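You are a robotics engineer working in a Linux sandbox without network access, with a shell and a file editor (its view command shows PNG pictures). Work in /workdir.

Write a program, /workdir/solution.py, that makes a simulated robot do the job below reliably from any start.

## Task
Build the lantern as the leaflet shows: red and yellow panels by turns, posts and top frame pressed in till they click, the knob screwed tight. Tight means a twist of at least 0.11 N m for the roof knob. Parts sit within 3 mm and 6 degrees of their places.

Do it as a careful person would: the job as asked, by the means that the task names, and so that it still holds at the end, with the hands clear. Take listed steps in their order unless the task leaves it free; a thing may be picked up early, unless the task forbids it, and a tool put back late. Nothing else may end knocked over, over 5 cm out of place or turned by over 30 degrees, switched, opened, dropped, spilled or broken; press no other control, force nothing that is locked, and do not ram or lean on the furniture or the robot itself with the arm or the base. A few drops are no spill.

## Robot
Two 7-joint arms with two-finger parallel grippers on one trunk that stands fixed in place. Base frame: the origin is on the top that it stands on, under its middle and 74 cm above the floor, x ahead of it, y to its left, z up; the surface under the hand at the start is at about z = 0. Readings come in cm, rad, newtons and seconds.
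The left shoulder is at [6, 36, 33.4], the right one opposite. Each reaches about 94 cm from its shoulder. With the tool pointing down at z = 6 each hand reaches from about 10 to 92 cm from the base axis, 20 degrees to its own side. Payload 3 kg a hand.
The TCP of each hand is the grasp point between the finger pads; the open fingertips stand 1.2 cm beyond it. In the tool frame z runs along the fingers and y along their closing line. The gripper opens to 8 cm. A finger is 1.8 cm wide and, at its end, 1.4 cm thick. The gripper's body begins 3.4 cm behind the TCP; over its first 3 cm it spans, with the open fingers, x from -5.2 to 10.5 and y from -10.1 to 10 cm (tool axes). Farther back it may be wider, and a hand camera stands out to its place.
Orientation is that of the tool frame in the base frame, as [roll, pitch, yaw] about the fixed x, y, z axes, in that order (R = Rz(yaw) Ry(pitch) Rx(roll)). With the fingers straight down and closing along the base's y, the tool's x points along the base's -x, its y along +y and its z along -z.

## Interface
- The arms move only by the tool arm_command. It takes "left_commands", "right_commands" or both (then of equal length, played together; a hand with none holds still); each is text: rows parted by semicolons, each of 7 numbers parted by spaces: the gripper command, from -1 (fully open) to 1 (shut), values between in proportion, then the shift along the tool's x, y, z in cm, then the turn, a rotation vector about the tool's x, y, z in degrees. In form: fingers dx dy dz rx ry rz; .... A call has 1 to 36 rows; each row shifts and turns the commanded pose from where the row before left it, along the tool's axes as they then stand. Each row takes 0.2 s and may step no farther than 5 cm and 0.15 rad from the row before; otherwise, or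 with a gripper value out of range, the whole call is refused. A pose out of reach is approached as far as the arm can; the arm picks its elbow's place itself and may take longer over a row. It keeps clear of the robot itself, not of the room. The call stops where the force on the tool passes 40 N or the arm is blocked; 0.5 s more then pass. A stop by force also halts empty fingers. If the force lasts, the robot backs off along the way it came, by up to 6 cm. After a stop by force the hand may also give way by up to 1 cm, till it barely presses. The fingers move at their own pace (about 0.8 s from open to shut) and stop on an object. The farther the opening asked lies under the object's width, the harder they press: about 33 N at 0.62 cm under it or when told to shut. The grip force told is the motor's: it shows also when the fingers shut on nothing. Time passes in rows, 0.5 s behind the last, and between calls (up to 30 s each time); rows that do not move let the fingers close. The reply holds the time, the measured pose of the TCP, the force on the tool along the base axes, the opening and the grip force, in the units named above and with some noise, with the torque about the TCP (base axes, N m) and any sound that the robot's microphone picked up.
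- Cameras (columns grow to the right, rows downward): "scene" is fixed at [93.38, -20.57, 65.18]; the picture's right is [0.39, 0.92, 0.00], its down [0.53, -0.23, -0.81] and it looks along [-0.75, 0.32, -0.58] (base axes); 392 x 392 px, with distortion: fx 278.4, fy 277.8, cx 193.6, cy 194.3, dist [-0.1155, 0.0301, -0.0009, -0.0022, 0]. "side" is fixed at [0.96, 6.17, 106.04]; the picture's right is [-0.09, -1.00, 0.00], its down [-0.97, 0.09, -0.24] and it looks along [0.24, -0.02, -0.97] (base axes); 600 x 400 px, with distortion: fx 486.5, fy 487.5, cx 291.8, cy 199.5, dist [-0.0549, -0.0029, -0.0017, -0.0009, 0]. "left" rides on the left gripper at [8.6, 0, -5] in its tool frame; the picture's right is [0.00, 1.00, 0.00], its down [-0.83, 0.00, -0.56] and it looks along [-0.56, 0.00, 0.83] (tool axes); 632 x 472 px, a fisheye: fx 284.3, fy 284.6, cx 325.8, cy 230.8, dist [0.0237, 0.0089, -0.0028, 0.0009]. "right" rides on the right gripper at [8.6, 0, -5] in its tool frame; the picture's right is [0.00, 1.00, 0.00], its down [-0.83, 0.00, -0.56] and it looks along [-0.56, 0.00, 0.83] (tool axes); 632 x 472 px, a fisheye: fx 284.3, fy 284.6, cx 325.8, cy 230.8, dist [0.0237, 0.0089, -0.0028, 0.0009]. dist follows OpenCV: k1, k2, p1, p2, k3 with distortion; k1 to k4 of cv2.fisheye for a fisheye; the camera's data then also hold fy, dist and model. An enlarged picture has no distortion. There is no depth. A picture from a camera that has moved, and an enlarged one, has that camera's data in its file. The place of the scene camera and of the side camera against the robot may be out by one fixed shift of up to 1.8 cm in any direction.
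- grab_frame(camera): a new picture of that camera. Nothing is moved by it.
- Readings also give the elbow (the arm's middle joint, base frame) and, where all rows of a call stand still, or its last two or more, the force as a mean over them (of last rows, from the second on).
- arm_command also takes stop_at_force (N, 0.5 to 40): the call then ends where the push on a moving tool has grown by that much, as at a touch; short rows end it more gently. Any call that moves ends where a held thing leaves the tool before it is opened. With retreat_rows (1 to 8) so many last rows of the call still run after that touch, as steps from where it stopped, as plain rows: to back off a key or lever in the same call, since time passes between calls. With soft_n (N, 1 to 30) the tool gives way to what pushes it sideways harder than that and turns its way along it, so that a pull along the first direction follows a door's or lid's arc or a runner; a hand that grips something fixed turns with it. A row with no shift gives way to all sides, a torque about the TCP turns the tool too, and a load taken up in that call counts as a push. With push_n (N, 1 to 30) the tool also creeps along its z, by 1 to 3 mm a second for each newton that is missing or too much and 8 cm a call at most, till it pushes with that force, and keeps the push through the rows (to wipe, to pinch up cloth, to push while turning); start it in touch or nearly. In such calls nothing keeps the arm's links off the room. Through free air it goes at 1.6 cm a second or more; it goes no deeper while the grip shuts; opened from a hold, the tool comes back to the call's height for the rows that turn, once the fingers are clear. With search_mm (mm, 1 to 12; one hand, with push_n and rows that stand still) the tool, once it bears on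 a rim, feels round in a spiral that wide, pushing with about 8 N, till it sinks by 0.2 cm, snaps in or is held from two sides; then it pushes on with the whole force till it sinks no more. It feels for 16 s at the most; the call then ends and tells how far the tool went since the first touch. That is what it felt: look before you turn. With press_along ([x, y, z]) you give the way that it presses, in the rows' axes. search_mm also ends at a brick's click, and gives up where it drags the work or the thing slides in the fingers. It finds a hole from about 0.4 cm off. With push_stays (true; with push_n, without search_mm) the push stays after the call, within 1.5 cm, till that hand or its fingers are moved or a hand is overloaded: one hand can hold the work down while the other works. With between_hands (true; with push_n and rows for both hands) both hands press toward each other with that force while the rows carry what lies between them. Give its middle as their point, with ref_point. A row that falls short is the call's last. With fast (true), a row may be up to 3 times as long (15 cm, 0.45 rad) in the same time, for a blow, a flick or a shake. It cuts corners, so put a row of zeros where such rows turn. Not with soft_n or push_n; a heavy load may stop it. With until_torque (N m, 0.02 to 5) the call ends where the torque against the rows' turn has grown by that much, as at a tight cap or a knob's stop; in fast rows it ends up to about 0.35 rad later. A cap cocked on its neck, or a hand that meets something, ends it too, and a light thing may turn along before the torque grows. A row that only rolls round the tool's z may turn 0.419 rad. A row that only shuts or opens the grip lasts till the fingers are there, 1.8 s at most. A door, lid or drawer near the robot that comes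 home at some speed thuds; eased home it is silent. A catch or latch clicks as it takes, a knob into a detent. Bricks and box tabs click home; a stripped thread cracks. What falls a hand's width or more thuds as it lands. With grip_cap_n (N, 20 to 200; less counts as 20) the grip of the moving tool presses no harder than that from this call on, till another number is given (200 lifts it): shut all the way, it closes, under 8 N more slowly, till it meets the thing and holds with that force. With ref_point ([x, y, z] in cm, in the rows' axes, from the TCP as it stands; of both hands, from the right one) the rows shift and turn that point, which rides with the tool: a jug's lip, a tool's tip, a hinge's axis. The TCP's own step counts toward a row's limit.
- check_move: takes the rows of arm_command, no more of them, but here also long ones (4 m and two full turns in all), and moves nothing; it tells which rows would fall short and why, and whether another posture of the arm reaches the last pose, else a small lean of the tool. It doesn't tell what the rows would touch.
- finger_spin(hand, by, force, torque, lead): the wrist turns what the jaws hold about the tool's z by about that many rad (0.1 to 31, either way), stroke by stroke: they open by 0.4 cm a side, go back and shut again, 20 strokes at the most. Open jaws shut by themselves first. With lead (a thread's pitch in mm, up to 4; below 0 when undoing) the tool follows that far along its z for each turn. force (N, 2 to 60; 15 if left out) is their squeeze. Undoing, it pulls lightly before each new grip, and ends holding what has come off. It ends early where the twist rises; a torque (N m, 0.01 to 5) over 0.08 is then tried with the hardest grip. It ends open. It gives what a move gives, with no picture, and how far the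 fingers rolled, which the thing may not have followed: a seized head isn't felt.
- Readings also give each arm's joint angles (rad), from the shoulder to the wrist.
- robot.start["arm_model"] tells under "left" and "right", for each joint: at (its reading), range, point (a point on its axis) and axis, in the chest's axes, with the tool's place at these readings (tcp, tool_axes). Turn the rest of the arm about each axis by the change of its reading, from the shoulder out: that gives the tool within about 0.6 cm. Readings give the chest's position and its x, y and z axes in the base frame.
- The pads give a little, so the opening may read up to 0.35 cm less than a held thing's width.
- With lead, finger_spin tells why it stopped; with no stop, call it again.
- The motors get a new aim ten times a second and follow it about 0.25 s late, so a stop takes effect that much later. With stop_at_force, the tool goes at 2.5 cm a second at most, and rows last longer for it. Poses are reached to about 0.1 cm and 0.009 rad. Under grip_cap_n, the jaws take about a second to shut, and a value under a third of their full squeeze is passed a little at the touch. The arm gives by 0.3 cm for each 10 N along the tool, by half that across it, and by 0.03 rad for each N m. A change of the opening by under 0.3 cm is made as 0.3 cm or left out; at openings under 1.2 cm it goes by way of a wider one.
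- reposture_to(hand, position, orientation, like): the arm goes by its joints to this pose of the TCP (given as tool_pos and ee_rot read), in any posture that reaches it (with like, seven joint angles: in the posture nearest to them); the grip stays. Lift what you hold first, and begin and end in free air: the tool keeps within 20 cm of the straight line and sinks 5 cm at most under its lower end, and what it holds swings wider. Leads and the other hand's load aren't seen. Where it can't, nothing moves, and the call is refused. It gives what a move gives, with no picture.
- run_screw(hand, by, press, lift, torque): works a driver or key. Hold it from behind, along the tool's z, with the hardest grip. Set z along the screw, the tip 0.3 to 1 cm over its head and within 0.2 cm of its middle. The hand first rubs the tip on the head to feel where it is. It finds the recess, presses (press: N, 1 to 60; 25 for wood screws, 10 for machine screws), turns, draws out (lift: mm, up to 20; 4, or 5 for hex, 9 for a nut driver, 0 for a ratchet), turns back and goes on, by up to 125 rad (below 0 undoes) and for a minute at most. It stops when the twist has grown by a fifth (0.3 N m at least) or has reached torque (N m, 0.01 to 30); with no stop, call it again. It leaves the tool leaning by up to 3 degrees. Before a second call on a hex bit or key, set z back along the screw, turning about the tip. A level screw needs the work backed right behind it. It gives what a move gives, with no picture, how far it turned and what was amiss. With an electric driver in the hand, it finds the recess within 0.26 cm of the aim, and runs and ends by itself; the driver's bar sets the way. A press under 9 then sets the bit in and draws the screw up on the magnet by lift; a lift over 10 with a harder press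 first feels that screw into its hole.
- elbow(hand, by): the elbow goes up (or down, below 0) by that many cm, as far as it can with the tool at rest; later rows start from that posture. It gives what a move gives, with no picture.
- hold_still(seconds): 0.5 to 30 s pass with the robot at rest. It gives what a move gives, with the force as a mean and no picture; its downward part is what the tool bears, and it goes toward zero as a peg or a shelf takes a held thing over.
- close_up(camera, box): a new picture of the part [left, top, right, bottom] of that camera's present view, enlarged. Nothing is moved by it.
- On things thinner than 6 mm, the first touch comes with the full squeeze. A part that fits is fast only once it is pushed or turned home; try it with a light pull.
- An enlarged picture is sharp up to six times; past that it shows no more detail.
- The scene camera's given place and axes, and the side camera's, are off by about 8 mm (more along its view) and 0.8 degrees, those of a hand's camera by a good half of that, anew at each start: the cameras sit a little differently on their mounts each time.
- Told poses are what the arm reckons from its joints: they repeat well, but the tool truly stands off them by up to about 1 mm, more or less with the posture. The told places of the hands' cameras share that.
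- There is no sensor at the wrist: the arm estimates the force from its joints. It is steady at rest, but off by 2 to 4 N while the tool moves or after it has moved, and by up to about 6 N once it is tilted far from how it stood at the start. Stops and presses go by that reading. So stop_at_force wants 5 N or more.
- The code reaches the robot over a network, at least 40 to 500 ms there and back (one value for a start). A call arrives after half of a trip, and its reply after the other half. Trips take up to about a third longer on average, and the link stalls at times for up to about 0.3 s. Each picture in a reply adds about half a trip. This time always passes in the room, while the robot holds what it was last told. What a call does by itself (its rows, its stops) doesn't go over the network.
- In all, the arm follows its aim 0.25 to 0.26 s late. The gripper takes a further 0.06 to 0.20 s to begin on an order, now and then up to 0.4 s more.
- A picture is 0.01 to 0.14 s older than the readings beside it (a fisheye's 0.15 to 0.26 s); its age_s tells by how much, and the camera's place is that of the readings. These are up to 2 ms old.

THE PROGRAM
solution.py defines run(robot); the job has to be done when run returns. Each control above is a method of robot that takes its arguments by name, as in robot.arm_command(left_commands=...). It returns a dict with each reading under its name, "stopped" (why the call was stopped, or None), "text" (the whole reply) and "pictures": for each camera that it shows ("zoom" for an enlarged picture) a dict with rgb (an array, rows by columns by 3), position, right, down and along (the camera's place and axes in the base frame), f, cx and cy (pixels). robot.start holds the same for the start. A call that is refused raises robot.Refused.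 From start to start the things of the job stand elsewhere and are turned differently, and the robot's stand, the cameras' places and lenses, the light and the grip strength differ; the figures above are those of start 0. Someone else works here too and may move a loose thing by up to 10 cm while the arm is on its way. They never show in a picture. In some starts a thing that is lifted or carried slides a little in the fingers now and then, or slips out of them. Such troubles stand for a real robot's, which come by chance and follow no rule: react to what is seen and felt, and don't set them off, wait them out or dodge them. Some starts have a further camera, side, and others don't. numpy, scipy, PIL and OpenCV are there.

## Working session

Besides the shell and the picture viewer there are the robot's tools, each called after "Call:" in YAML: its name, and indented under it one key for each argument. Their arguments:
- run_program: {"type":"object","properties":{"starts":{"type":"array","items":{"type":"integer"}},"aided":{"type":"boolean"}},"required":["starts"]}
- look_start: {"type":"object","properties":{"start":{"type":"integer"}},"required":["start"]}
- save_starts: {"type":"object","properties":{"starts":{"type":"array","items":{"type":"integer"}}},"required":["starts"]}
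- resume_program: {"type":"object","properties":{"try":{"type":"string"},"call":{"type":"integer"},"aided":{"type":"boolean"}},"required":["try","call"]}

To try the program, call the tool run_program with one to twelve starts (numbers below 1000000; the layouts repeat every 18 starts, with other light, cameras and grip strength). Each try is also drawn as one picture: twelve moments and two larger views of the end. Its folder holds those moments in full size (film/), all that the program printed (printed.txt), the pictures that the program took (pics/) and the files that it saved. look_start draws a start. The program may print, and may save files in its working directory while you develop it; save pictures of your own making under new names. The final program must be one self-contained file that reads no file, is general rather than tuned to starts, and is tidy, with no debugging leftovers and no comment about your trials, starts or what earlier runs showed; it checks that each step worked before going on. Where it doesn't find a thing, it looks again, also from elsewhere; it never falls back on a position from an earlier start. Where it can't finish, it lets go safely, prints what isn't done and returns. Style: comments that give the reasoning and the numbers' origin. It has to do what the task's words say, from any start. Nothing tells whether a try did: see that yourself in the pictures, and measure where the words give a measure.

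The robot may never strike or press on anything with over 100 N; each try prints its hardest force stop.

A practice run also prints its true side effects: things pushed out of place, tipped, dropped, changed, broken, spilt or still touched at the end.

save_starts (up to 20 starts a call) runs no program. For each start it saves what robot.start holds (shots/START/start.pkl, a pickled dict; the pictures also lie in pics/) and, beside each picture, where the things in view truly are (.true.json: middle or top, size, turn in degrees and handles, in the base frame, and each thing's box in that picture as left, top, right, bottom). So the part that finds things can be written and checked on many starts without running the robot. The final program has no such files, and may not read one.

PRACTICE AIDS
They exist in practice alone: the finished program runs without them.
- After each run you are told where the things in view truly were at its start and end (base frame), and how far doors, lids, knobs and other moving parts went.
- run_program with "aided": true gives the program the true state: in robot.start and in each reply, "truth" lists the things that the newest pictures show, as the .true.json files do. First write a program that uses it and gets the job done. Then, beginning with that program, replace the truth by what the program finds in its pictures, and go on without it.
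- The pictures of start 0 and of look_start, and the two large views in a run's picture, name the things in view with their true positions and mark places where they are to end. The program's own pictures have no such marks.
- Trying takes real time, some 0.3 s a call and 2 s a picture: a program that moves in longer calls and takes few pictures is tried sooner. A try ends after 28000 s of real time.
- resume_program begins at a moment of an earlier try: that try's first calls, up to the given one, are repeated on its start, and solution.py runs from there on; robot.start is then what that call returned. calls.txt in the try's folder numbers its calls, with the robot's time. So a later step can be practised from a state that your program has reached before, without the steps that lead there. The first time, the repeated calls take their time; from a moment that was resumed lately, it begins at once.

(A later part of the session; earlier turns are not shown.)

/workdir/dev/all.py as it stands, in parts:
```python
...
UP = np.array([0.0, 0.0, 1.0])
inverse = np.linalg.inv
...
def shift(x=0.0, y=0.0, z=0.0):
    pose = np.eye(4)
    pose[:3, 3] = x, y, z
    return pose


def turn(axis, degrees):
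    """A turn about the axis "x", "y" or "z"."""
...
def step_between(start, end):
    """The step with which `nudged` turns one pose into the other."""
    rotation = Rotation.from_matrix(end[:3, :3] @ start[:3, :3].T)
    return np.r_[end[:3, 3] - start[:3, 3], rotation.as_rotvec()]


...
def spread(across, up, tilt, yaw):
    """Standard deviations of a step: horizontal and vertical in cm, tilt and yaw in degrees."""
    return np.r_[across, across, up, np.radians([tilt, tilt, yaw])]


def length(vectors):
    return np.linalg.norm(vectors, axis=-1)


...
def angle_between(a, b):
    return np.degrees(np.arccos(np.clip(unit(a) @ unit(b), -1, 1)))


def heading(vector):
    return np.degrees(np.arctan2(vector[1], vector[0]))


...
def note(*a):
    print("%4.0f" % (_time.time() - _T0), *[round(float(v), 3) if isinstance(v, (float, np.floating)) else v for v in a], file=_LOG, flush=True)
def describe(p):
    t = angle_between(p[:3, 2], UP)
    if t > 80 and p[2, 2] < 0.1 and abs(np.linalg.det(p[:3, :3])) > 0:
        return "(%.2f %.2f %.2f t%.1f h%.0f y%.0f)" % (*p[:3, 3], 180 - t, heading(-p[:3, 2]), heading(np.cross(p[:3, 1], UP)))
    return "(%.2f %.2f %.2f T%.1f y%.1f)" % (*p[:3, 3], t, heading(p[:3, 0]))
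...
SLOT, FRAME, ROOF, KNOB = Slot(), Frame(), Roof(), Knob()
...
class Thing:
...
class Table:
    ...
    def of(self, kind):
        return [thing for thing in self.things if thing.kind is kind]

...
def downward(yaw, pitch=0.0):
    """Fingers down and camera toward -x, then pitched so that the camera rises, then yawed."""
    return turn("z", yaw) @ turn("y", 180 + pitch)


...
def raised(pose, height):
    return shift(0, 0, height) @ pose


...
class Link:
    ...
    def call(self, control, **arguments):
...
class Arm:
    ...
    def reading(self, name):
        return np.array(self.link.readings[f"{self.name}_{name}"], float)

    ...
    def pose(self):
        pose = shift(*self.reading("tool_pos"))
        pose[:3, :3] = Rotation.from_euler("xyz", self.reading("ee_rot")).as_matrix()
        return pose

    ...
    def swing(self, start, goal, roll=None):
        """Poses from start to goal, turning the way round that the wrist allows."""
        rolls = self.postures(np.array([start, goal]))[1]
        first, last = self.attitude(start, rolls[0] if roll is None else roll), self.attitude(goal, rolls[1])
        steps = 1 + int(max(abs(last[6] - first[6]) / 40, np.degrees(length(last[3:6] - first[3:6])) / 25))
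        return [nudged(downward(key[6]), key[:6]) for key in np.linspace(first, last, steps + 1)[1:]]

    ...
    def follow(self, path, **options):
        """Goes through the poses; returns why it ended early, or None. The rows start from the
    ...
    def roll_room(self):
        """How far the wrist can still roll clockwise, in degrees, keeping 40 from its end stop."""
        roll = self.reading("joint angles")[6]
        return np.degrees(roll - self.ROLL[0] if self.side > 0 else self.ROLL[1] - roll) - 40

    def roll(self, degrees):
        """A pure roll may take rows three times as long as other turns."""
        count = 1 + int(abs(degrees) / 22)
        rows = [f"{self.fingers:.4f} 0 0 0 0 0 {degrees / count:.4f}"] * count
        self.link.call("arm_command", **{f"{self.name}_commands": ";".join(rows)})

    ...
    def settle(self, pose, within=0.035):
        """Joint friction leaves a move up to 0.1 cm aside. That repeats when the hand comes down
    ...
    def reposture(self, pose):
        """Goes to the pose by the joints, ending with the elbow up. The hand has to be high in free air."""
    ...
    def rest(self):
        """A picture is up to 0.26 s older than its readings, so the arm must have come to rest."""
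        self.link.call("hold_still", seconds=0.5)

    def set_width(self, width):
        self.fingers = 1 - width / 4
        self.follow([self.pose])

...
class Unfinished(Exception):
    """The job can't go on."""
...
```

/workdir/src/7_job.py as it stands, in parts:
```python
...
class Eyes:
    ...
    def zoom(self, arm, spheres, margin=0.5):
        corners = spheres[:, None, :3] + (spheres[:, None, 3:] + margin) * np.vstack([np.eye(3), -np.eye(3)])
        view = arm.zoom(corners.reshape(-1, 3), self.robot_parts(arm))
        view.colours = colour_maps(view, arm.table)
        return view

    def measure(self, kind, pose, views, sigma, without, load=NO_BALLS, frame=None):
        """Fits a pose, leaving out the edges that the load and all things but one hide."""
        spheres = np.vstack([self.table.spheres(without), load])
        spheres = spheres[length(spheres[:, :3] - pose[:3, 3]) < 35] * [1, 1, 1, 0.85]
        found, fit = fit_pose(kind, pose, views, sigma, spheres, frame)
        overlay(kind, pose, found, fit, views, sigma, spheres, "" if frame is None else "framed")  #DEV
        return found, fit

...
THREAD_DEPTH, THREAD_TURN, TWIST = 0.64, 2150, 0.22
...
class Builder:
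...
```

```bash
cd /workdir; cat > /tmp/f1.py <<'EOF'
def run(robot):
    b = Builder(robot)
    for arm in b.arms:
        arm.follow([raised(arm.pose, max(0, 37 - arm.pose[2, 3]))])
    b.table.things = []
    left, right = b.arms
    right.reposture(shift(14, -76, 38) @ downward(-80))
    arm = left
    def show(tag, ref):
        d = step_between(ref, arm.pose)
        note(tag, (arm.pose[:3, 3] - ref[:3, 3]).round(2), "tilt %.2f" % angle_between(arm.pose[:3, 2], -UP), "yaw %.1f" % heading(-arm.pose[:3, 0]), arm.reading("joint angles"), arm.reading("contact_force"), arm.reading("wrist_torque"))
    def rows(n, deg, **o):
        robot_reply = b.link.call("arm_command", **{f"{arm.name}_commands": ";".join([f"{arm.fingers:.4f} 0 0 0 0 0 {deg:.4f}"] * n)}, **o)
    goal = shift(27.4, 5.7, 22) @ downward(0)
    arm.follow(arm.swing(arm.pose, raised(goal, 12), arm.reading("joint angles")[6]) + [goal])
    arm.settle(goal); show("at", goal)
    note("A: 22 deg per call")
    for k in range(10): rows(1, 22); show(" +", goal)
    for k in range(10): rows(1, -22); show(" -", goal)
    arm.settle(goal); show("at", goal)
    note("B: 3 x 7 deg per call")
    for k in range(10): rows(3, 7); show(" +", goal)
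    for k in range(10): rows(3, -7); show(" -", goal)
    arm.settle(goal); show("at", goal)
    note("C: single calls")
    for n, deg in ((10, 21), (30, 7), (15, 7), (5, 21), (36, 3)):
        rows(n, deg); show(" +%d x %d" % (n, deg), goal); arm.rest(); show("   rest", goal)
        rows(n, -deg); show(" -", goal)
        arm.settle(goal); show("at", goal)
    note(arm.link.readings["text"])
EOF
python3 dev/build.py /tmp/f1.py; sed -n 1,60p src/4_finding.py | head -80
```

```text
2570 lines

# ------------------------------------------------------------------------------------------------
# Finding things by their colours
# ------------------------------------------------------------------------------------------------

SEEN = 0.3          # colour score; true finds reach 0.35 to 0.9


def chroma(rgb):
    """Log ratios of red and blue to green, which light and shade leave alone."""
    return np.log(rgb[..., ::2] / rgb[..., 1:2])


def table_chroma(views):
    """The bare table's colour, against which a camera's colour cast is taken out. It is the
    commonest colour in front of the robot, at the table's height."""
    spots, found = lattice(np.arange(5, 60, 2), np.arange(-60, 61, 2), [0]), []
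    for view in views:
        pixels = view.project(spots)
        found.append(chroma(sample(view.rgb, pixels[None])[0][view.usable(pixels)]))
    found = np.vstack(found)
    peers = [(length(found - colour) < 0.04).sum() * (colour[0] > colour[1]) for colour in found[::5]]
    typical = found[::5][np.argmax(peers)]
    return np.median(found[length(found - typical) < 0.08], axis=0)


def colour_maps(view, table):
    """For each colour a picture that runs from -1 (surely not) over 1 (it) to 2 (vividly it). The
    limits lie halfway between the measured colours of the parts, relative to the table's."""
    red, blue = np.moveaxis(chroma(view.rgb) - table.astype(np.float32), -1, 0)
    cool = blue - red
    maps = {"blue": (cool - 0.42) / 0.12,
            "red": (red - 0.45) / 0.12,
            "brown": (0.13 - np.hypot(red - 0.25, blue + 0.16)) / 0.06,
            "gold": np.minimum(-blue - 0.33, 0.55 - red) / 0.1,
            "amber": (-blue - 0.14) / 0.08,
            "straw": (0.11 - np.hypot(red - 0.06, blue + 0.18)) / 0.05,
            "pale": np.minimum((cool - 0.05) / 0.04, (0.4 - cool) / 0.1)}
    rows, columns = np.indices(red.shape)
    usable = view.usable(np.dstack([columns, rows])) & ~covered(view, view.blockers)
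    return {name: np.clip(value, -1, 2) * usable for name, value in maps.items()}


def covered(view, spheres):
    """The part of the picture that the spheres cover."""
    mask = np.zeros(view.rgb.shape[:2], np.uint8)
    rays = spheres[:, :3] - view.eye
    near = (unit(rays) @ view.pose[:3, 2] > 0.1) & (length(rays) > spheres[:, 3])
    radii = view.picture["f"] * (spheres[:, 3] + 0.4) / length(rays)
    for pixel, radius in zip(view.project(spheres[near, :3]), radii[near]):
        cv2.circle(mask, (int(pixel[0]), int(pixel[1])), int(1.1 * radius) + 1, 1, -1)
    return mask > 0


def around(point, radius=13):
    """The area in which a thing is sought first: it may have been moved by 10 cm."""
    return [(middle - radius, middle + radius) for middle in point[:2]]


class Search:
```

Call:
run_program:
  starts: [117]

```text
start 117: the program ran to its end; ended at 131 s after 77 calls; force stops 0; side effects: none; picture: runs/042_start117/film.png
truly, at the start (base frame, cm): lantern base middle [27.5, 5.7, 1.2], turned -88.0 degrees; candle holder middle [9.4, 20.1, 1.4], turned -74.0 degrees; battery candle middle [12.9, -0.9, 3.5], turned -32.0 degrees; fish panel middle [19.4, 40.5, 6.1], turned -90.0 degrees; blossom panel middle [28.1, 40.5, 6.1], turned -90.0 degrees; fish panel middle [23.6, 40.5, 6.1], turned -90.0 degrees; blossom panel middle [32.3, 40.5, 6.1], turned -90.0 degrees; fish panel middle [36.5, 40.5, 6.1], turned -90.0 degrees; blossom panel middle [40.4, 40.5, 6.1], turned -90.0 degrees; lantern roof middle [31.5, -17.2, 2.9], turned -90.0 degrees; lantern post middle [17.5, -31.5, 6.7], turned -90.0 degrees; lantern post middle [21.7, -31.5, 6.7], turned -90.0 degrees; lantern post middle [25.9, -31.5, 6.7], turned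 -90.0 degrees; lantern post middle [30.1, -31.5, 6.7], turned -90.0 degrees; lantern post middle [34.3, -31.5, 6.7], turned -90.0 degrees; lantern post middle [38.5, -31.5, 6.7], turned -90.0 degrees
truly, at the end (base frame, cm): lantern base middle [27.5, 5.7, 1.2], turned -88.0 degrees; candle holder middle [9.4, 20.1, 1.4], turned -74.0 degrees; battery candle middle [12.9, -0.9, 3.5], turned -32.0 degrees; fish panel middle [19.4, 40.5, 6.1], turned -90.0 degrees; blossom panel middle [28.1, 40.5, 6.1], turned -90.0 degrees; fish panel middle [23.6, 40.5, 6.1], turned -90.0 degrees; blossom panel middle [32.3, 40.5, 6.1], turned -90.0 degrees; fish panel middle [36.5, 40.5, 6.1], turned -90.0 degrees; blossom panel middle [40.4, 40.5, 6.1], turned -90.0 degrees; lantern roof middle [31.5, -17.2, 2.9], turned -90.0 degrees; lantern post middle [17.5, -31.5, 6.7], turned -90.0 degrees; lantern post middle [21.7, -31.5, 6.7], turned -90.0 degrees; lantern post middle [25.9, -31.5, 6.7], turned -90.0 degrees; lantern post middle [30.1, -31.5, 6.7], turned -90.0 degrees; lantern post middle [34.3, -31.5, 6.7], turned -90.0 degrees; lantern post middle [38.5, -31.5, 6.7], turned -90.0 degrees
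```

```bash
cd /workdir; cat runs/042_start117/log.txt | cut -c1-200
```

```text
   5     settle [ 0.03   0.    -0.07  -0.002  0.     0.002]
   5 at [-0.03  0.    0.07] tilt 0.09 yaw -0.1 [ 0.22  -0.487  0.789  2.751  0.476  0.81   0.604] [-0.9  1.4  1.3] [-0.27  0.06 -0.08]
   5 A: 22 deg per call
   6  + [-0.02 -0.01 -0.03] tilt 0.09 yaw -22.4 [ 0.297 -0.456  0.709  2.759  0.419  0.784  0.257] [-1.3 -0.5  1.3] [-0.08  0.11 -0.05]
   6  + [-0.02  0.   -0.03] tilt 0.09 yaw -44.3 [ 0.368 -0.433  0.632  2.763  0.367  0.771 -0.086] [-0.2 -0.1  1.8] [-0.14  0.   -0.07]
   7  + [ 0.   -0.05 -0.01] tilt 0.03 yaw -66.5 [ 0.438 -0.414  0.557  2.765  0.314  0.759 -0.435] [0.1 1.4 0.4] [-0.21  0.11  0.05]
   7  + [ 0.   -0.06  0.01] tilt 0.12 yaw -88.5 [ 0.51  -0.4    0.482  2.766  0.269  0.75  -0.787] [-2.1  0.2  0.7] [-0.15 -0.06 -0.07]
   8  + [ 0.01 -0.05  0.02] tilt 0.12 yaw -110.3 [ 0.546 -0.393  0.44   2.768  0.244  0.747 -1.148] [-1.7  0.   0.5] [-0.02  0.01 -0.21]
   9  + [ 0.   -0.04  0.04] tilt 0.07 yaw -132.2 [ 0.614 -0.382  0.367  2.77   0.201  0.742 -1.499] [-0.3 -0.3  0.7] [-0.06  0.09 -0.16]
   9  + [-0.01 -0.04  0.03] tilt 0.03 yaw -154.5 [ 0.682 -0.374  0.295  2.77   0.159  0.737 -1.857] [-2.1  0.2 -1.2] [-0.23 -0.02  0.07]
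  10  + [-0.01 -0.06  0.04] tilt 0.09 yaw -176.4 [ 0.747 -0.368  0.225  2.772  0.12   0.733 -2.211] [-1.5  0.4 -0.6] [-0.12 -0.07 -0.06]
  11  + [-0.03 -0.07  0.05] tilt 0.15 yaw 161.7 [ 0.812 -0.365  0.155  2.773  0.084  0.73  -2.564] [-0.2  0.3  1.2] [-0.18  0.15 -0.19]
  11  + [-0.01 -0.06  0.06] tilt 0.15 yaw 139.8 [ 0.876 -0.361  0.087  2.773  0.047  0.728 -2.92 ] [-1.4  1.2  0.9] [-0.28 -0.04 -0.12]
  12  - [ 0.   -0.06  0.03] tilt 0.03 yaw 162.4 [ 0.815 -0.363  0.152  2.772  0.08   0.73  -2.55 ] [-0.1 -0.9  1.3] [ 0.02  0.13 -0.18]
  12  - [-0.01 -0.05  0.  ] tilt 0.09 yaw -175.6 [ 0.757 -0.365  0.215  2.772  0.112  0.733 -2.19 ] [-1.4 -0.1 -0.1] [-0.13  0.17 -0.19]
  13  - [ 0.   -0.02 -0.04] tilt 0.09 yaw -153.8 [ 0.7   -0.37   0.276  2.77   0.147  0.737 -1.834] [-0.5  0.2  0.9] [-0.03  0.19 -0.18]
  13  - [ 0.   -0.03  0.06] tilt 0.09 yaw -131.5 [ 0.609 -0.382  0.374  2.766  0.202  0.745 -1.489] [-0.2  1.2  0.4] [-0.14  0.12 -0.02]
  14  - [ 0.03  0.   -0.03] tilt 0.21 yaw -109.6 [ 0.55  -0.389  0.435  2.766  0.239  0.749 -1.134] [-1.8  0.2  1.2] [-0.21  0.   -0.22]
  14  - [ 0.06  0.02 -0.05] tilt 0.24 yaw -87.7 [ 0.49  -0.4    0.499  2.765  0.278  0.754 -0.78 ] [-0.7  0.5  1. ] [-0.13  0.12  0.05]
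  14  - [0.02 0.02 0.03] tilt 0.24 yaw -65.7 [ 0.431 -0.415  0.562  2.763  0.319  0.764 -0.429] [-1.   0.6  0.3] [-0.24  0.02 -0.04]
  15  - [ 0.    0.   -0.01] tilt 0.24 yaw -43.7 [ 0.37  -0.431  0.627  2.761  0.365  0.771 -0.077] [-1.3  0.3  0.8] [-0.15 -0.04 -0.11]
  15  - [ 0.02  0.   -0.05] tilt 0.24 yaw -21.5 [ 0.283 -0.459  0.723  2.758  0.431  0.787  0.26 ] [-2.1  0.4 -0.9] [ 0.02 -0.1  -0.16]
  16  - [0.02 0.01 0.01] tilt 0.15 yaw 0.5 [ 0.22  -0.487  0.789  2.754  0.482  0.805  0.607] [-1.8 -0.2  1.2] [-0.12  0.04  0.  ]
  16     settle [-0.02  -0.01  -0.01   0.002 -0.002 -0.009]
  16     settle [-0.03   0.04  -0.03   0.002 -0.002  0.006]
  17     settle [ 0.06  -0.08   0.02  -0.002  0.007  0.006]
  17     settle [ 0.     0.06  -0.02   0.002 -0.002 -0.004]
  18 at [-0.04  0.01 -0.07] tilt 0.12 yaw 0.2 [ 0.225 -0.482  0.784  2.754  0.476  0.803  0.607] [-1.   0.8  2.2] [-0.18  0.03  0.06]
  18 B: 3 x 7 deg per call
  19  + [ 0.    0.   -0.05] tilt 0.45 yaw -21.1 [ 0.291 -0.452  0.712  2.752  0.412  0.792  0.283] [-0.9 -1.2  2.1] [-0.01  0.13  0.  ]
  19  + [-0.01  0.01 -0.06] tilt 0.29 yaw -42.0 [ 0.361 -0.431  0.639  2.759  0.365  0.775 -0.047] [-1.   0.4  1.9] [-0.03 -0.17 -0.17]
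  20  + [ 0.    0.02 -0.05] tilt 0.30 yaw -63.0 [ 0.428 -0.414  0.567  2.761  0.314  0.764 -0.375] [-0.8  1.   0.3] [-0.17  0.14 -0.14]
  21  + [ 0.01  0.   -0.05] tilt 0.19 yaw -84.3 [ 0.494 -0.4    0.496  2.765  0.269  0.754 -0.714] [-1.2  1.6  0.1] [-0.23 -0.02  0.12]
  22  + [ 0.04 -0.01 -0.03] tilt 0.15 yaw -105.2 [ 0.538 -0.391  0.447  2.766  0.244  0.749 -1.063] [-0.6  0.6 -0.3] [-0.23  0.11 -0.08]
  23  + [ 0.02 -0.02 -0.04] tilt 0.24 yaw -126.2 [ 0.602 -0.38   0.379  2.768  0.204  0.744 -1.398] [-0.8 -1.1  0.7] [ 0.    0.11 -0.07]
  23  + [ 0.01 -0.03 -0.05] tilt 0.24 yaw -147.0 [ 0.665 -0.372  0.312  2.77   0.164  0.738 -1.73 ] [-1.   0.9  0.3] [-0.13 -0.01 -0.12]
  24  + [ 0.03 -0.02 -0.04] tilt 0.15 yaw -168.3 [ 0.728 -0.367  0.244  2.772  0.126  0.733 -2.073] [-2.5 -0.9  2. ] [-0.01 -0.15 -0.02]
  24  + [ 0.06 -0.02 -0.03] tilt 0.19 yaw 171.0 [ 0.789 -0.363  0.178  2.773  0.091  0.728 -2.41 ] [-0.8  0.7  1.6] [-0.18 -0.02 -0.15]
  25  + [ 0.   -0.05 -0.02] tilt 0.39 yaw 150.0 [ 0.85  -0.358  0.115  2.77   0.052  0.735 -2.747] [-1.   0.5  1.6] [-0.18  0.16 -0.13]
  25  - [ 0.03 -0.04 -0.03] tilt 0.21 yaw 171.0 [ 0.796 -0.361  0.173  2.772  0.087  0.731 -2.407] [-0.9  0.2 -0.2] [-0.05  0.17  0.  ]
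  26  - [ 0.04 -0.02 -0.08] tilt 0.32 yaw -167.8 [ 0.74  -0.363  0.23   2.77   0.12   0.735 -2.061] [0.6 0.8 0.9] [-0.11  0.25  0.02]
  27  - [ 0.04 -0.01 -0.01] tilt 0.34 yaw -147.0 [ 0.658 -0.374  0.319  2.766  0.171  0.744 -1.738] [-0.3 -0.3  0.2] [-0.03  0.11 -0.09]
  27  - [ 0.03 -0.02 -0.04] tilt 0.34 yaw -125.9 [ 0.602 -0.379  0.377  2.766  0.208  0.745 -1.396] [-1.   1.4  0.5] [-0.23  0.11 -0.04]
  28  - [ 0.03 -0.03 -0.04] tilt 0.15 yaw -104.9 [ 0.545 -0.389  0.442  2.766  0.239  0.747 -1.051] [-1.4 -0.1 -0.6] [-0.11 -0.01 -0.12]
  28  - [ 0.04 -0.01 -0.08] tilt 0.25 yaw -84.0 [ 0.487 -0.398  0.501  2.765  0.276  0.754 -0.716] [-1.1  0.2 -0.2] [-0.06  0.05 -0.06]
  29  - [ 0.01  0.   -0.04] tilt 0.25 yaw -62.9 [ 0.429 -0.414  0.564  2.763  0.316  0.764 -0.377] [-0.6 -0.1  1.4] [ 0.02  0.06 -0.01]
  30  - [ 0.01  0.02 -0.05] tilt 0.30 yaw -41.9 [ 0.347 -0.436  0.651  2.759  0.377  0.778 -0.056] [-1.   0.6  1.7] [-0.21  0.01  0.02]
  30  - [ 0.02  0.01 -0.02] tilt 0.19 yaw -21.1 [ 0.288 -0.456  0.714  2.756  0.424  0.789  0.272] [-1.5  0.3  1.2] [-0.17  0.07  0.14]
  31  - [ 0.02 -0.04 -0.07] tilt 0.15 yaw 0.0 [ 0.227 -0.48   0.784  2.752  0.468  0.799  0.611] [-1.3 -1.5  0.6] [ 0.01  0.08 -0.1 ]
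  31     settle [-0.02   0.04   0.07  -0.002  0.002 -0.   ]
  32     settle [ 0.    -0.03  -0.04  -0.002 -0.002 -0.   ]
  32 at [0.   0.03 0.04] tilt 0.15 yaw 0.0 [ 0.23  -0.482  0.778  2.752  0.468  0.806  0.609] [-1.4  2.1  1.3] [-0.31 -0.02 -0.1 ]
  32 C: single calls
  33  +10 x 21 [-0.03  0.    0.02] tilt 0.36 yaw 149.4 [ 0.864 -0.361  0.096  2.773  0.061  0.731 -2.765] [0.2 1.3 1. ] [-0.25  0.31  0.02]
  33    rest [-0.02  0.01  0.02] tilt 0.39 yaw 150.0 [ 0.862 -0.361  0.098  2.772  0.061  0.731 -2.756] [0.2 1.4 1. ] [-0.32  0.25 -0.04]
  35  - [0.02 0.08 0.04] tilt 0.15 yaw 0.3 [ 0.23  -0.483  0.777  2.754  0.473  0.805  0.609] [-1.   1.6 -0.3] [-0.3   0.05 -0.05]
  35     settle [-0.02  -0.08  -0.04   0.002 -0.002 -0.006]
  35     settle [ 0.03   0.04   0.01   0.    -0.004  0.004]
  36     settle [-0.01   0.03  -0.02  -0.002  0.005  0.004]
  36     settle [ 0.02  -0.06   0.03   0.    -0.003  0.004]
  37 at [ 0.02 -0.03  0.  ] tilt 0.23 yaw 0.3 [ 0.232 -0.476  0.773  2.751  0.468  0.803  0.614] [-0.8  0.   2.4] [-0.3   0.09  0.06]
  39  +30 x 7 [-0.01 -0.08  0.02] tilt 0.34 yaw 150.1 [ 0.862 -0.36   0.103  2.77   0.047  0.733 -2.74 ] [0.  1.  0.2] [-0.22  0.2   0.01]
  40    rest [ 0.   -0.08  0.03] tilt 0.29 yaw 150.4 [ 0.862 -0.36   0.103  2.77   0.049  0.733 -2.737] [-0.2  1.1  0.3] [-0.21  0.17  0.01]
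  43  - [ 0.03 -0.03  0.01] tilt 0.24 yaw 0.3 [ 0.234 -0.478  0.775  2.752  0.461  0.801  0.621] [-1.4 -0.6  1.3] [ 0.04  0.02 -0.13]
  43     settle [-0.03   0.03  -0.01  -0.004  0.002 -0.006]
  43     settle [ 0.03   0.02   0.05   0.001 -0.004  0.002]
  44     settle [-0.06   0.01  -0.08   0.001 -0.002  0.002]
  44     settle [ 0.07  -0.04   0.01  -0.002  0.005  0.002]
  44 at [ 0.1  -0.03 -0.02] tilt 0.12 yaw 0.4 [ 0.216 -0.482  0.791  2.749  0.476  0.805  0.609] [-1.8  0.   2.2] [ 0.01 -0.07 -0.04]
  46  +15 x 7 [ 0.05 -0.06 -0.01] tilt 0.15 yaw -105.0 [ 0.555 -0.387  0.429  2.765  0.234  0.747 -1.049] [ 0.3  1.1 -0.1] [-0.25  0.1  -0.09]
  47    rest [ 0.03 -0.07  0.  ] tilt 0.15 yaw -104.8 [ 0.555 -0.387  0.431  2.765  0.234  0.747 -1.045] [0.2 1.2 0. ] [-0.26  0.09 -0.08]
  48  - [ 0.05 -0.01  0.03] tilt 0.15 yaw 0.4 [ 0.23  -0.478  0.775  2.752  0.469  0.803  0.614] [-0.7  0.7 -0.9] [-0.13  0.08 -0.09]
  48     settle [-0.05   0.01  -0.03   0.002 -0.002 -0.007]
  48     settle [ 0.02   0.02   0.03   0.001 -0.003  0.004]
  48 at [-0.02 -0.02 -0.03] tilt 0.18 yaw -0.2 [ 0.236 -0.476  0.773  2.752  0.468  0.801  0.607] [-0.6 -0.2  2.2] [-0.1   0.05 -0.01]
  49  +5 x 21 [-0.01 -0.05 -0.05] tilt 0.25 yaw -105.7 [ 0.555 -0.391  0.433  2.77   0.243  0.74  -1.068] [-2.5  1.2 -0.7] [-0.25 -0.06  0.01]
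  50    rest [ 0.   -0.05 -0.04] tilt 0.30 yaw -105.2 [ 0.552 -0.391  0.435  2.77   0.244  0.74  -1.059] [-1.8  1.3 -0.7] [-0.2  -0.04  0.05]
  51  - [-0.03 -0.01 -0.07] tilt 0.39 yaw 0.3 [ 0.227 -0.482  0.785  2.752  0.466  0.801  0.62 ] [0.1 1.4 1.4] [-0.21  0.14 -0.07]
  51     settle [ 0.03   0.01   0.07  -0.006  0.004 -0.006]
  51     settle [-0.01  -0.03  -0.06   0.007 -0.002  0.013]
  52     settle [-0.02   0.04   0.04   0.002 -0.004 -0.004]
  52     settle [ 0.04  -0.03  -0.02   0.001  0.005 -0.004]
  52 at [-0.01  0.03 -0.01] tilt 0.30 yaw -0.3 [ 0.237 -0.478  0.768  2.754  0.468  0.803  0.604] [-0.7 -0.4  1. ] [ 0.05  0.13 -0.04]
  55  +36 x 3 [ 0.03 -0.04 -0.04] tilt 0.11 yaw -108.5 [ 0.555 -0.387  0.431  2.766  0.232  0.744 -1.108] [-1.7 -0.1  0.4] [ 0.01  0.08 -0.08]
  56    rest [ 0.03 -0.05 -0.04] tilt 0.11 yaw -108.4 [ 0.555 -0.387  0.431  2.766  0.232  0.744 -1.107] [-1.7 -0.2  0.5] [ 0.02  0.07 -0.09]
  58  - [ 0.    0.01 -0.02] tilt 0.25 yaw -0.2 [ 0.229 -0.478  0.777  2.751  0.466  0.805  0.607] [ 0.2  0.  -0.4] [-0.01  0.1   0.05]
  58     settle [ 0.    -0.01   0.02  -0.002 -0.004  0.004]
  58 at [ 0.    0.01 -0.02] tilt 0.25 yaw -0.2 [ 0.229 -0.478  0.777  2.751  0.466  0.805  0.607] [ 0.2  0.  -0.4] [-0.01  0.1   0.05]
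  58 clock: 130.6
left_tool_pos: [27.4, 5.71, 21.98]
left_ee_rot: [3.14, -0.004, 3.138]
left_contact_force: [0.2, 0.0, -0.4]
left_wrist_torque: [-0.01, 0.1, 0.05]
left_gripper_width: 8.0
left_grasp_force: 0.1
left_joint angles: [0.229, -0.478, 0.777, 2.751, 0.466, 0.805, 0.607]
left_elbow: [-4.4, 32.48, 64.19]
right_tool_pos: [13.97, -76.03, 38.0]
right_ee_rot: [3.14, 0.0, 1.747]
right_contact_force: [3.8, 3.4, 1.3]
right_wrist_torque: [-0.25, 0.29, 0.0]
right_gripper_width: 8.0
right_grasp_force: 0.1
right_joint angles: [-1.333, -0.463, -0.037, 2.416, -0.016, 1.189, 0.035]
right_elbow: [4.12, -29.61, 65.39]
left joints allow a turn about the tool's z of: [5.411, -1.92]
chest position: [-0.01, 0.0, 33.38]
chest axes: [[1.0, 0.0, 0.0], [0.0, 1.0, 0.0], [0.0, 0.0, 1.0]]
```

```bash
cd /workdir; cat src/2_vision.py; sed -n 1,121p src/1_geometry.py
```

```text
# ------------------------------------------------------------------------------------------------
# Pictures, and fitting a part's edges to them
# ------------------------------------------------------------------------------------------------

class View:
    """One picture of a hand camera, whole (fisheye) or enlarged (pinhole)."""

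    def __init__(self, picture, mount):
        self.picture = picture
        # The blur takes out the grain; the offset keeps colour ratios sane in black places.
        self.rgb = cv2.GaussianBlur(picture["rgb"].astype(np.float32), (0, 0), 1.0) + 4
        axes = np.array([picture["right"], picture["down"], picture["along"]]).T
        self.told = shift(*picture["position"])
        self.told[:3, :3] = Rotation.from_matrix(axes).as_matrix()
        self.blockers = NO_BALLS        # parts of the robot that stand in the picture
        self.palm = np.zeros(3)         # the normal of the plane through the eye behind which the palm hides all
        self.remount(mount)

    def remount(self, mount):
        """`mount` is the step from the told to the true camera pose, in the camera's own axes."""
        self.pose = self.told @ nudged(np.eye(4), mount)
        self.eye = self.pose[:3, 3]

    def pixels(self, local):
        """Where points given in the camera's frame show in the picture."""
        p = self.picture
        if p.get("model") == "fisheye":
            off_axis = np.hypot(local[..., 0], local[..., 1]) + 1e-9
            theta = np.arctan2(off_axis, local[..., 2])
            scale = theta * np.polyval([*p["dist"][::-1], 1], theta ** 2) / off_axis
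        else:
            scale = 1 / np.maximum(local[..., 2], 1e-3)
        return np.stack([p["cx"] + p["f"] * local[..., 0] * scale,
                         p["cy"] + p.get("fy", p["f"]) * local[..., 1] * scale], -1)

    def project(self, points):
        return self.pixels((points - self.eye) @ self.pose[:3, :3])

    def inside(self, pixels, border=4):
        size = np.array(self.rgb.shape[1::-1])
        return np.all((pixels > border) & (pixels < size - border), axis=-1)

    def sees(self, points, spheres):
        """Which points are hidden neither by the robot nor by the spheres."""
        return ((points - self.eye) @ self.palm >= 0) & ~hidden(self.eye, points, np.vstack([spheres, self.blockers]))

    def usable(self, pixels):
        """Leaves out a whole picture's black corners and the palm, which fills it from row 410 on."""
        if self.picture.get("model") != "fisheye":
            return self.inside(pixels)
        centre = self.picture["cx"], self.picture["cy"]
        return self.inside(pixels) & (length(pixels - centre) < 300) & (pixels[..., 1] < 410)


def sample(image, pixels):
    """Interpolated values at a 2-D array of pixels. OpenCV takes at most 32767 rows at a time."""
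    return np.concatenate([cv2.remap(image, part, None, cv2.INTER_LINEAR, borderMode=cv2.BORDER_REPLICATE)
                           for part in np.array_split(pixels.astype(np.float32), 1 + len(pixels) // 30000)])


def hidden(eye, points, spheres):
    """Which points lie behind one of the spheres, as seen from the eye."""
    rays, centres = points - eye, spheres[:, :3] - eye
    along = unit(rays) @ centres.T
    missed_by = (centres ** 2).sum(1) - along ** 2
    in_front = (along > 0) & (along < length(rays)[:, None] - spheres[:, 3])
    return (in_front & (missed_by < spheres[:, 3] ** 2)).any(1)


# Points on a model's edges, the edge's direction there, the way across it, and the weights of
# red, green and blue whose sum rises that way.
Edges = namedtuple("Edges", "points along across contrast")

# Weights for the contrasts that occur. Each uses the colour that the inner side lacks the most.
OFF_GOLD = (-0.5, -0.5, 1.0)
OFF_RED = (-1.0, 1.0, 0.0)          # also off the red-brown wood
OFF_WARM = (-1.0, 0.0, 1.0)
OFF_DARK = (0.4, 0.4, 0.2)
OFF_DARK_RIM = (-0.3, 0.7, 0.3)
ONTO_RED = (1.0, -1.0, 0.0)


def edges(points, along, across, contrast):
    return Edges(points, *(np.broadcast_to(np.asarray(v, float), points.shape)
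                           for v in (along, across, contrast)))


def joined(parts):
    return Edges(*(np.vstack(column) for column in zip(*parts)))


def chosen(parts, keep):
    return Edges(*(column[keep] for column in parts))


def moved_edges(pose, parts):
    axes = pose[:3, :3].T
    return Edges(apply(pose, parts.points), parts.along @ axes, parts.across @ axes, parts.contrast)


def ring(radius, height, contrast, count=16):
    out = circle(1, 0, count)
    return edges(circle(radius, height, count), np.cross(UP, out), out, contrast)


def line(start, end, across, contrast, count=8):
    start, end = np.array(start, float), np.array(end, float)
    return edges(np.linspace(start, end, count), unit(end - start), across, contrast)


def sixfold(*parts):
    return joined([moved_edges(turn("z", 60 * k), part) for k in range(6) for part in parts])


def silhouette(profile, eye, contrast, hexagon=False):
    """The outline of a turned solid, or of a hexagonal one with corners on its x axis, as seen from
    the eye. The profile lists (radius, height) from the bottom up."""
    radii, heights = np.array(profile, float).T
    if hexagon:
        parts = [sixfold(line([0.95 * r, 0.0866 * r, h], [0.55 * r, 0.7794 * r, h], UP, contrast))
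                 for r, h in profile]
    else:
        parts = [ring(r, h, contrast, int(np.clip(24 * r, 12, 60))) for r, h in profile if r > 0.1]
        for (r0, h0), (r1, h1) in zip(profile, profile[1:]):
            # A cone's two outline generators are where a plane through the eye touches it.
            cosine = (r0 + (r1 - r0) * (eye[2] - h0) / (h1 - h0)) / (length(eye[:2]) + 1e-9)
            for side in (-1, 1) if abs(cosine) < 1 and h1 - h0 > 0.2 else ():
                around = heading(eye) + side * np.degrees(np.arccos(cosine))
                low, high = circle(r0, h0, 1, around)[0], circle(r1, h1, 1, around)[0]
                parts.append(line(0.9 * low + 0.1 * high, 0.1 * low + 0.9 * high, UP, contrast,
                                  int(np.clip(3 * (h1 - h0), 3, 24))))
    points, along, _, weights = joined(parts)
    sight = unit(points - eye)
    across = unit(np.cross(along, sight))
    depths = np.sinh(np.linspace(-6, 6, 161)) * 0.05      # dense near the edge, out to 10 cm

    def strikes(side):
        ray = (points + side * across)[:, None] + sight[:, None] * depths[:, None]
        radius = length(ray[..., :2])
        if hexagon:
            radius = (ray @ circle(1 / 0.866, 0, 6, 30).T).max(-1)
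        return (radius < np.interp(ray[..., 2], heights, radii, left=-1, right=-1)).any(1)

    # A candidate is on the outline if a ray just to one side strikes the solid and the other misses.
    ahead, behind = strikes(0.03), strikes(-0.03)
    return chosen(Edges(points, along, across * np.where(ahead, -1, 1)[:, None], weights), ahead != behind)


# step: the fitted parameters; doubt: their standard deviations; share: the part of the visible
# model edges that the pictures confirm; count: how many edge points do so.
Fit = namedtuple("Fit", "step doubt share count")

EDGE_MIN = 0.06         # the least relative colour change that counts as an edge; grain gives 0.02
EDGE_NOISE = 3.0        # px; well above the scatter, as model errors are shared by many points


def edge_responses(view, pixels, normals, contrast, reach, signed):
    """How strongly each edge shows at offsets of -reach ... reach px along its normal."""
    offsets = np.arange(-reach - 1.5, reach + 1.51, 0.5)
    track = pixels[:, None] + offsets[:, None] * normals[:, None]
    beside = (normals[:, ::-1] * [-1, 1])[:, None]
    colours = sum(sample(view.rgb, track + k * beside) for k in (-2, 0, 2))
    # Dividing by the local mean makes the response independent of the light, while a step in it
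    # stays symmetric, so that its middle is the edge.
    mean = cv2.blur(colours, (25, 1), borderType=cv2.BORDER_REPLICATE)[:, 3:-3]
    change = ((colours[:, 6:] - colours[:, :-6]) / mean * contrast[:, None]).sum(2)
    return change if signed else np.abs(change)


def best_basin(votes, slopes):
    """The parameters, in sigmas, that put the most edge points on their votes. A population narrows
    in from coarse to fine; half of its steps slide a single edge far while the others stay put."""
    count, rows, centre = slopes.shape[1], np.arange(len(votes)), votes.shape[1] // 2
    slides = unit(slopes @ inverse(np.eye(count) + slopes.T @ slopes))
    elite = np.zeros((1, count))
    for scatter in 1.3 * 0.6 ** np.arange(12):
        slack = 2 * int(max(1.0, 0.3 * scatter * np.median(length(slopes)))) + 1
        widened = cv2.blur(cv2.dilate(votes, np.ones((1, slack))), (slack, 1))
        steps = np.vstack([scatter * RANDOM.normal(size=(600, count)),
                           1.3 * RANDOM.normal(size=(600, 1)) * RANDOM.choice(slides, 600)])
        tries = np.vstack([elite, RANDOM.choice(elite, len(steps)) + steps])
        columns = np.clip(np.rint(2 * tries @ slopes.T).astype(int) + centre, 0, 2 * centre)
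        elite = tries[np.argsort(0.004 * (tries ** 2).sum(1) - widened[rows, columns].mean(1))[:20]]
    return elite[0]


def fit_edges(kind, views, placing, sigma, spheres=NO_BALLS):
    """Fits the parameters of `placing(step, view)`, the kind's pose in the view's camera frame.

    `sigma` tells how far each parameter may be off. A random search over that range finds the
    basin, so that no edge is taken for its neighbour; Gauss-Newton rounds then finish."""
    count = len(sigma)

    def measure(scaled, reach):
        """Per edge point: its responses, and how far (px) one sigma of each parameter moves it."""
        responses, slopes = [], []
        for view in views:
            local = placing(scaled * sigma, view)
            model = kind.outline(inverse(local)[:3, 3])
            seen = view.inside(view.pixels(apply(local, model.points)))
            seen &= view.sees(apply(view.pose @ local, model.points), spheres)
            if not seen.any():
                continue
            points, along, across, contrast = chosen(model, seen)
            pixels, ahead, outside = (view.pixels(apply(local, points + 0.01 * d))
                                      for d in (0, along, across))
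            normals = unit((ahead - pixels)[:, ::-1] * [1, -1])
            normals *= np.sign(((outside - pixels) * normals).sum(1))[:, None]
            probes = np.array([placing((scaled + 0.01 * e) * sigma, view) for e in np.eye(count)])
            slopes.append(((view.pixels(apply(probes, points)) - pixels) * normals).sum(2).T / 0.01)
            responses.append(edge_responses(view, pixels, normals, contrast, reach, kind.signed))
        return (np.vstack(responses), np.vstack(slopes)) if slopes else (None, None)

    scaled, reach = np.zeros(count), 90
    failure = Fit(scaled, sigma, 0.0, 0)
    responses, slopes = measure(scaled, reach)
    if responses is None:
        return failure
    scaled = best_basin(np.clip(responses / (4 * EDGE_MIN) - 0.2, 0, 1).astype(np.float32), slopes)
    for reach in (8, 5, 4, 3):
        responses, slopes = measure(scaled, reach)
        if responses is None:
            return failure
        offsets = np.arange(-reach, reach + 0.1, 0.5)
        peak = 1 + np.argmax((responses * np.exp(-0.5 * (offsets / reach) ** 2))[:, 1:-1], 1)
        before, top, after = (responses[np.arange(len(peak)), peak + k] for k in (-1, 0, 1))
        found = offsets[peak] + 0.5 * np.clip((before - after) / (2 * (before - 2 * top + after) - 1e-9), -1, 1)
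        change = np.zeros(count)
        for _ in range(6):
            error = found - slopes @ change
            weight = (top > EDGE_MIN) / (1 + (error / (0.25 * reach)) ** 2) / EDGE_NOISE ** 2
            normal = slopes.T @ (weight[:, None] * slopes) + np.eye(count)
            change = np.linalg.solve(normal, slopes.T @ (weight * found) - scaled)
        scaled = scaled + change
    good = (top > EDGE_MIN) & (np.abs(error) < 1.5)
    return Fit(scaled * sigma, np.sqrt(np.diag(inverse(normal))) * sigma, good.mean(), int(good.sum()))


def fit_pose(kind, pose, views, sigma, spheres=NO_BALLS, frame=None):
    """The kind's pose near the given one that fits the views best, and the fit itself.

    `sigma` holds for the frame, by default a level one at the part's foot and turned with it. An
    arm's true place is off by up to 0.1 cm with its posture, so each further view may shift by that."""
    if frame is None:
        frame = shift(*pose[:3, 3]) @ turn("z", heading(pose[:3, 0]))
    within = inverse(frame) @ pose

    def stepped(step):
        return frame @ nudged(np.eye(4), step[:6]) @ within

    def placing(step, view):
        shifts = np.r_[0, 0, 0, step[6:]].reshape(-1, 3)
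        return inverse(view.pose) @ shift(*shifts[views.index(view)]) @ stepped(step)

    fit = fit_edges(kind, views, placing, np.r_[sigma, np.full(3 * len(views) - 3, 0.1)], spheres)
    return stepped(fit.step), fit
"""Builds the hexagonal lantern in the leaflet's order.

    holder, candle, six posts, three red panels, three yellow panels, top frame, roof, knob

Every part goes through the same cycle: find it, measure it from close by, choose an arm and a grip
that suit both the pick and the place, measure it again in the fingers, lower it by feel and check
that it sits. A part that no single grip can bring home is first set down where a better grip is
possible. All seeing is done with the two hand cameras, which are calibrated on the lantern's base.

Lengths are in cm, angles in degrees unless said otherwise, and poses are 4 x 4 matrices.
"""
import heapq
import itertools
from collections import namedtuple

import cv2
import numpy as np
from scipy.optimize import least_squares
from scipy.spatial.distance import cdist
from scipy.spatial.transform import Rotation

RANDOM = np.random.default_rng(0)
UP = np.array([0.0, 0.0, 1.0])
inverse = np.linalg.inv


# ------------------------------------------------------------------------------------------------
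# Poses
# ------------------------------------------------------------------------------------------------

def shift(x=0.0, y=0.0, z=0.0):
    pose = np.eye(4)
    pose[:3, 3] = x, y, z
    return pose


def turn(axis, degrees):
    """A turn about the axis "x", "y" or "z"."""
    i, j = {"x": (1, 2), "y": (2, 0), "z": (0, 1)}[axis]
    cos, sin = np.cos(np.radians(degrees)), np.sin(np.radians(degrees))
    pose = np.eye(4)
    pose[i, i], pose[i, j], pose[j, i], pose[j, j] = cos, -sin, sin, cos
    return pose


def apply(pose, points):
    """Points carried by one pose, or by each of a stack of poses."""
    return points @ np.swapaxes(pose[..., :3, :3], -1, -2) + pose[..., None, :3, 3]


def nudged(pose, step):
    """The pose shifted by step[:3] and turned about its own origin by step[3:] (rad), both in the
    outer frame's axes. A stack of steps gives a stack of poses."""
    step = np.asarray(step, float)
    out = np.broadcast_to(pose, step.shape[:-1] + (4, 4)).copy()
    out[..., :3, :3] = Rotation.from_rotvec(step[..., 3:]).as_matrix() @ pose[:3, :3]
    out[..., :3, 3] += step[..., :3]
    return out


def step_between(start, end):
    """The step with which `nudged` turns one pose into the other."""
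    rotation = Rotation.from_matrix(end[:3, :3] @ start[:3, :3].T)
    return np.r_[end[:3, 3] - start[:3, 3], rotation.as_rotvec()]


def subdivided(poses, distance, degrees):
    """The poses with so many put in between that no step is longer than the limits."""
    out = [poses[0]]
    for start, end in zip(poses, poses[1:]):
        step = step_between(start, end)
        count = 1 + int(max(length(step[:3]) / distance, np.degrees(length(step[3:])) / degrees))
        out += list(nudged(start, np.outer(np.arange(1, count + 1) / count, step)))
    return np.array(out)


def spread(across, up, tilt, yaw):
    """Standard deviations of a step: horizontal and vertical in cm, tilt and yaw in degrees."""
    return np.r_[across, across, up, np.radians([tilt, tilt, yaw])]


def length(vectors):
    return np.linalg.norm(vectors, axis=-1)


def unit(vectors):
    return vectors / (length(vectors)[..., None] + 1e-12)


def angle_between(a, b):
    return np.degrees(np.arccos(np.clip(unit(a) @ unit(b), -1, 1)))


def heading(vector):
    return np.degrees(np.arctan2(vector[1], vector[0]))


def wrapped(degrees, period=360):
    return (degrees + period / 2) % period - period / 2


def circle(radius, height, count, phase=0.0):
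    angles = np.radians(phase + np.arange(count) * 360 / count)
    return np.c_[radius * np.cos(angles), radius * np.sin(angles), np.full(count, float(height))]


def lattice(xs, ys, zs):
    return np.array(list(itertools.product(xs, ys, zs)), float)


def balls(points, radius):
    """Spheres as rows of x, y, z, radius. Obstacles and things that block a view are made of them."""
    return np.c_[points, np.full(len(points), radius)]


def moved_balls(pose, spheres):
    return np.c_[apply(pose, spheres[:, :3]), spheres[:, 3]]


NO_BALLS = np.zeros((0, 4))
```

```bash
cd /workdir; cp dev/bench.txt /tmp/b1.py; cat >> /tmp/b1.py <<'EOF'

def _screw(self, way):
    arm, turned, firm = way.arm, 0.0, 0
    thing = self.table.of(KNOB)[0]
    knob = Thing(KNOB, shift(*(arm.pose @ way.hold)[:3, 3]))
    note(" axis", describe(knob.pose), "goal", describe(way.goal))
    def yaw(): return heading(-arm.pose[:3, 0])
    def sight():
        view = self.eyes.zoom(arm, knob.spheres)
        pose, fit = self.eyes.measure(KNOB, knob.pose, [view], spread(0.15, 0.03, 0.05, 0.05), thing)
        note("  sight", describe(pose), "yaw %.0f" % yaw(), "share %.2f n%d" % (fit.share, fit.count), "tool", (inverse(arm.pose) @ pose)[:3, 3])
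        return pose[:3, 3]
    def stroke(degrees, press, **options):
        axis = shift(*knob.pose[:2, 3]); local = inverse(axis) @ arm.pose; before = yaw()
        angles = np.arange(0, degrees + 1, 6)[1:]
        stopped = arm.follow([axis @ shift(0, 0, -a / 3600 - press * min(1, a / 18)) @ turn("z", -a) @ local for a in angles], **options)
        gained = (before - yaw() + 10) % 360 - 10
        note(" stroke", gained, turned, stopped and stopped[:18], describe(arm.pose), arm.reading("wrist_torque"), arm.reading("contact_force"))
        return gained, stopped
    sight()
    gained, _ = stroke(min(60, arm.roll_room()), 0, push_n=6); turned += gained
    knob.pose[2, 3] = (arm.pose @ way.hold)[2, 3]
    height = arm.pose[2, 3]
    arm.set_width(way.width + 0.8)
    arm.roll(arm.roll_room())
    arm.follow([raised(arm.pose, height - arm.pose[2, 3])])
    places = [sight()]
    for _ in range(4):
        arm.roll(-60); places.append(sight())
    knob.pose[:2, 3] = ((places[0] + places[3] + places[1] + places[4]) / 4)[:2]
    for k in range(4):
        note(" axis", describe(knob.pose))
        tool = shift(*knob.pose[:2, 3], height - turned / 3600) @ downward(yaw())
        arm.follow([tool]); note("   off", step_between(arm.pose, tool))
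        if length(step_between(arm.pose, tool)[:2]) > 0.05: arm.follow([tool]); note("   off", step_between(arm.pose, tool))
        arm.set_width(0)
        gained, stopped = stroke(210, 0.15 * (k % 2), until_torque=TWIST); turned += gained
        knob.pose[2, 3] -= gained / 3600
        arm.set_width(way.width + 0.8)
        a = sight(); arm.roll(-gained); b = sight()
        knob.pose[:2, 3] = ((a + b) / 2)[:2]
    raise Unfinished("end of test")
Builder.screw = _screw
EOF
python3 dev/build.py resume 039_start117 895 /tmp/b1.py
```

```text
2645 lines
```

Call:
resume_program:
  try: "039_start117"
  call: 895
  aided: true

```text
start 117: the program ran to its end; ended at 1489 s after 93 calls; force stops 0; side effects: none; picture: runs/043_start117/film.png
truly, at the start (base frame, cm): lantern base middle [27.5, 5.7, 1.2], turned -88.0 degrees; candle holder middle [9.4, 20.1, 1.4], turned -74.0 degrees; battery candle middle [12.9, -0.9, 3.5], turned -32.0 degrees; fish panel middle [19.4, 40.5, 6.1], turned -90.0 degrees; blossom panel middle [28.1, 40.5, 6.1], turned -90.0 degrees; fish panel middle [23.6, 40.5, 6.1], turned -90.0 degrees; blossom panel middle [32.3, 40.5, 6.1], turned -90.0 degrees; fish panel middle [36.5, 40.5, 6.1], turned -90.0 degrees; blossom panel middle [40.4, 40.5, 6.1], turned -90.0 degrees; lantern roof middle [31.5, -17.2, 2.9], turned -90.0 degrees; lantern post middle [17.5, -31.5, 6.7], turned -90.0 degrees; lantern post middle [21.7, -31.5, 6.7], turned -90.0 degrees; lantern post middle [25.9, -31.5, 6.7], turned -90.0 degrees; lantern post middle [30.1, -31.5, 6.7], turned -90.0 degrees; lantern post middle [34.3, -31.5, 6.7], turned -90.0 degrees; lantern post middle [38.5, -31.5, 6.7], turned -90.0 degrees
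truly, at the end (base frame, cm): lantern base middle [28.1, 5.0, 1.2], turned -98.0 degrees; blossom panel middle [26.4, 9.4, 6.7], turned -158.0 degrees; fish panel middle [31.3, 9.0, 6.7], turned -39.0 degrees; blossom panel middle [24.8, 0.7, 6.7], turned -38.0 degrees; fish panel middle [30.0, 0.1, 6.7], turned 21.0 degrees; blossom panel middle [33.2, 4.2, 6.7], turned -98.0 degrees; lantern roof middle [28.1, 4.9, 15.9], turned 88.0 degrees; lantern post middle [28.9, 10.9, 7.3], turned -142.0 degrees; lantern post middle [22.5, 2.7, 7.3], turned 157.0 degrees; lantern post middle [33.6, 7.2, 7.3], turned 68.0 degrees; lantern post middle [32.8, 1.3, 7.3], turned 158.0 degrees; lantern post middle [27.2, -1.0, 7.3], turned -66.0 degrees; top frame middle [28.1, 5.0, 15.8], turned -158.0 degrees; roof knob middle [28.1, 5.0, 20.6], turned -30.0 degrees; lantern leaflet middle [54.8, 6.2, 13.3], turned -88.0 degrees; roof tray middle [28.0, -20.7, 0.9], turned -90.0 degrees
Stopped end of test
P[ 0  0  0 -5  ? +2] n5 B[28.1, 5.0] y-98 t0 R[28.1, 4.9, 15.9] K([28.1, 5.0, 20.6], 0)
```

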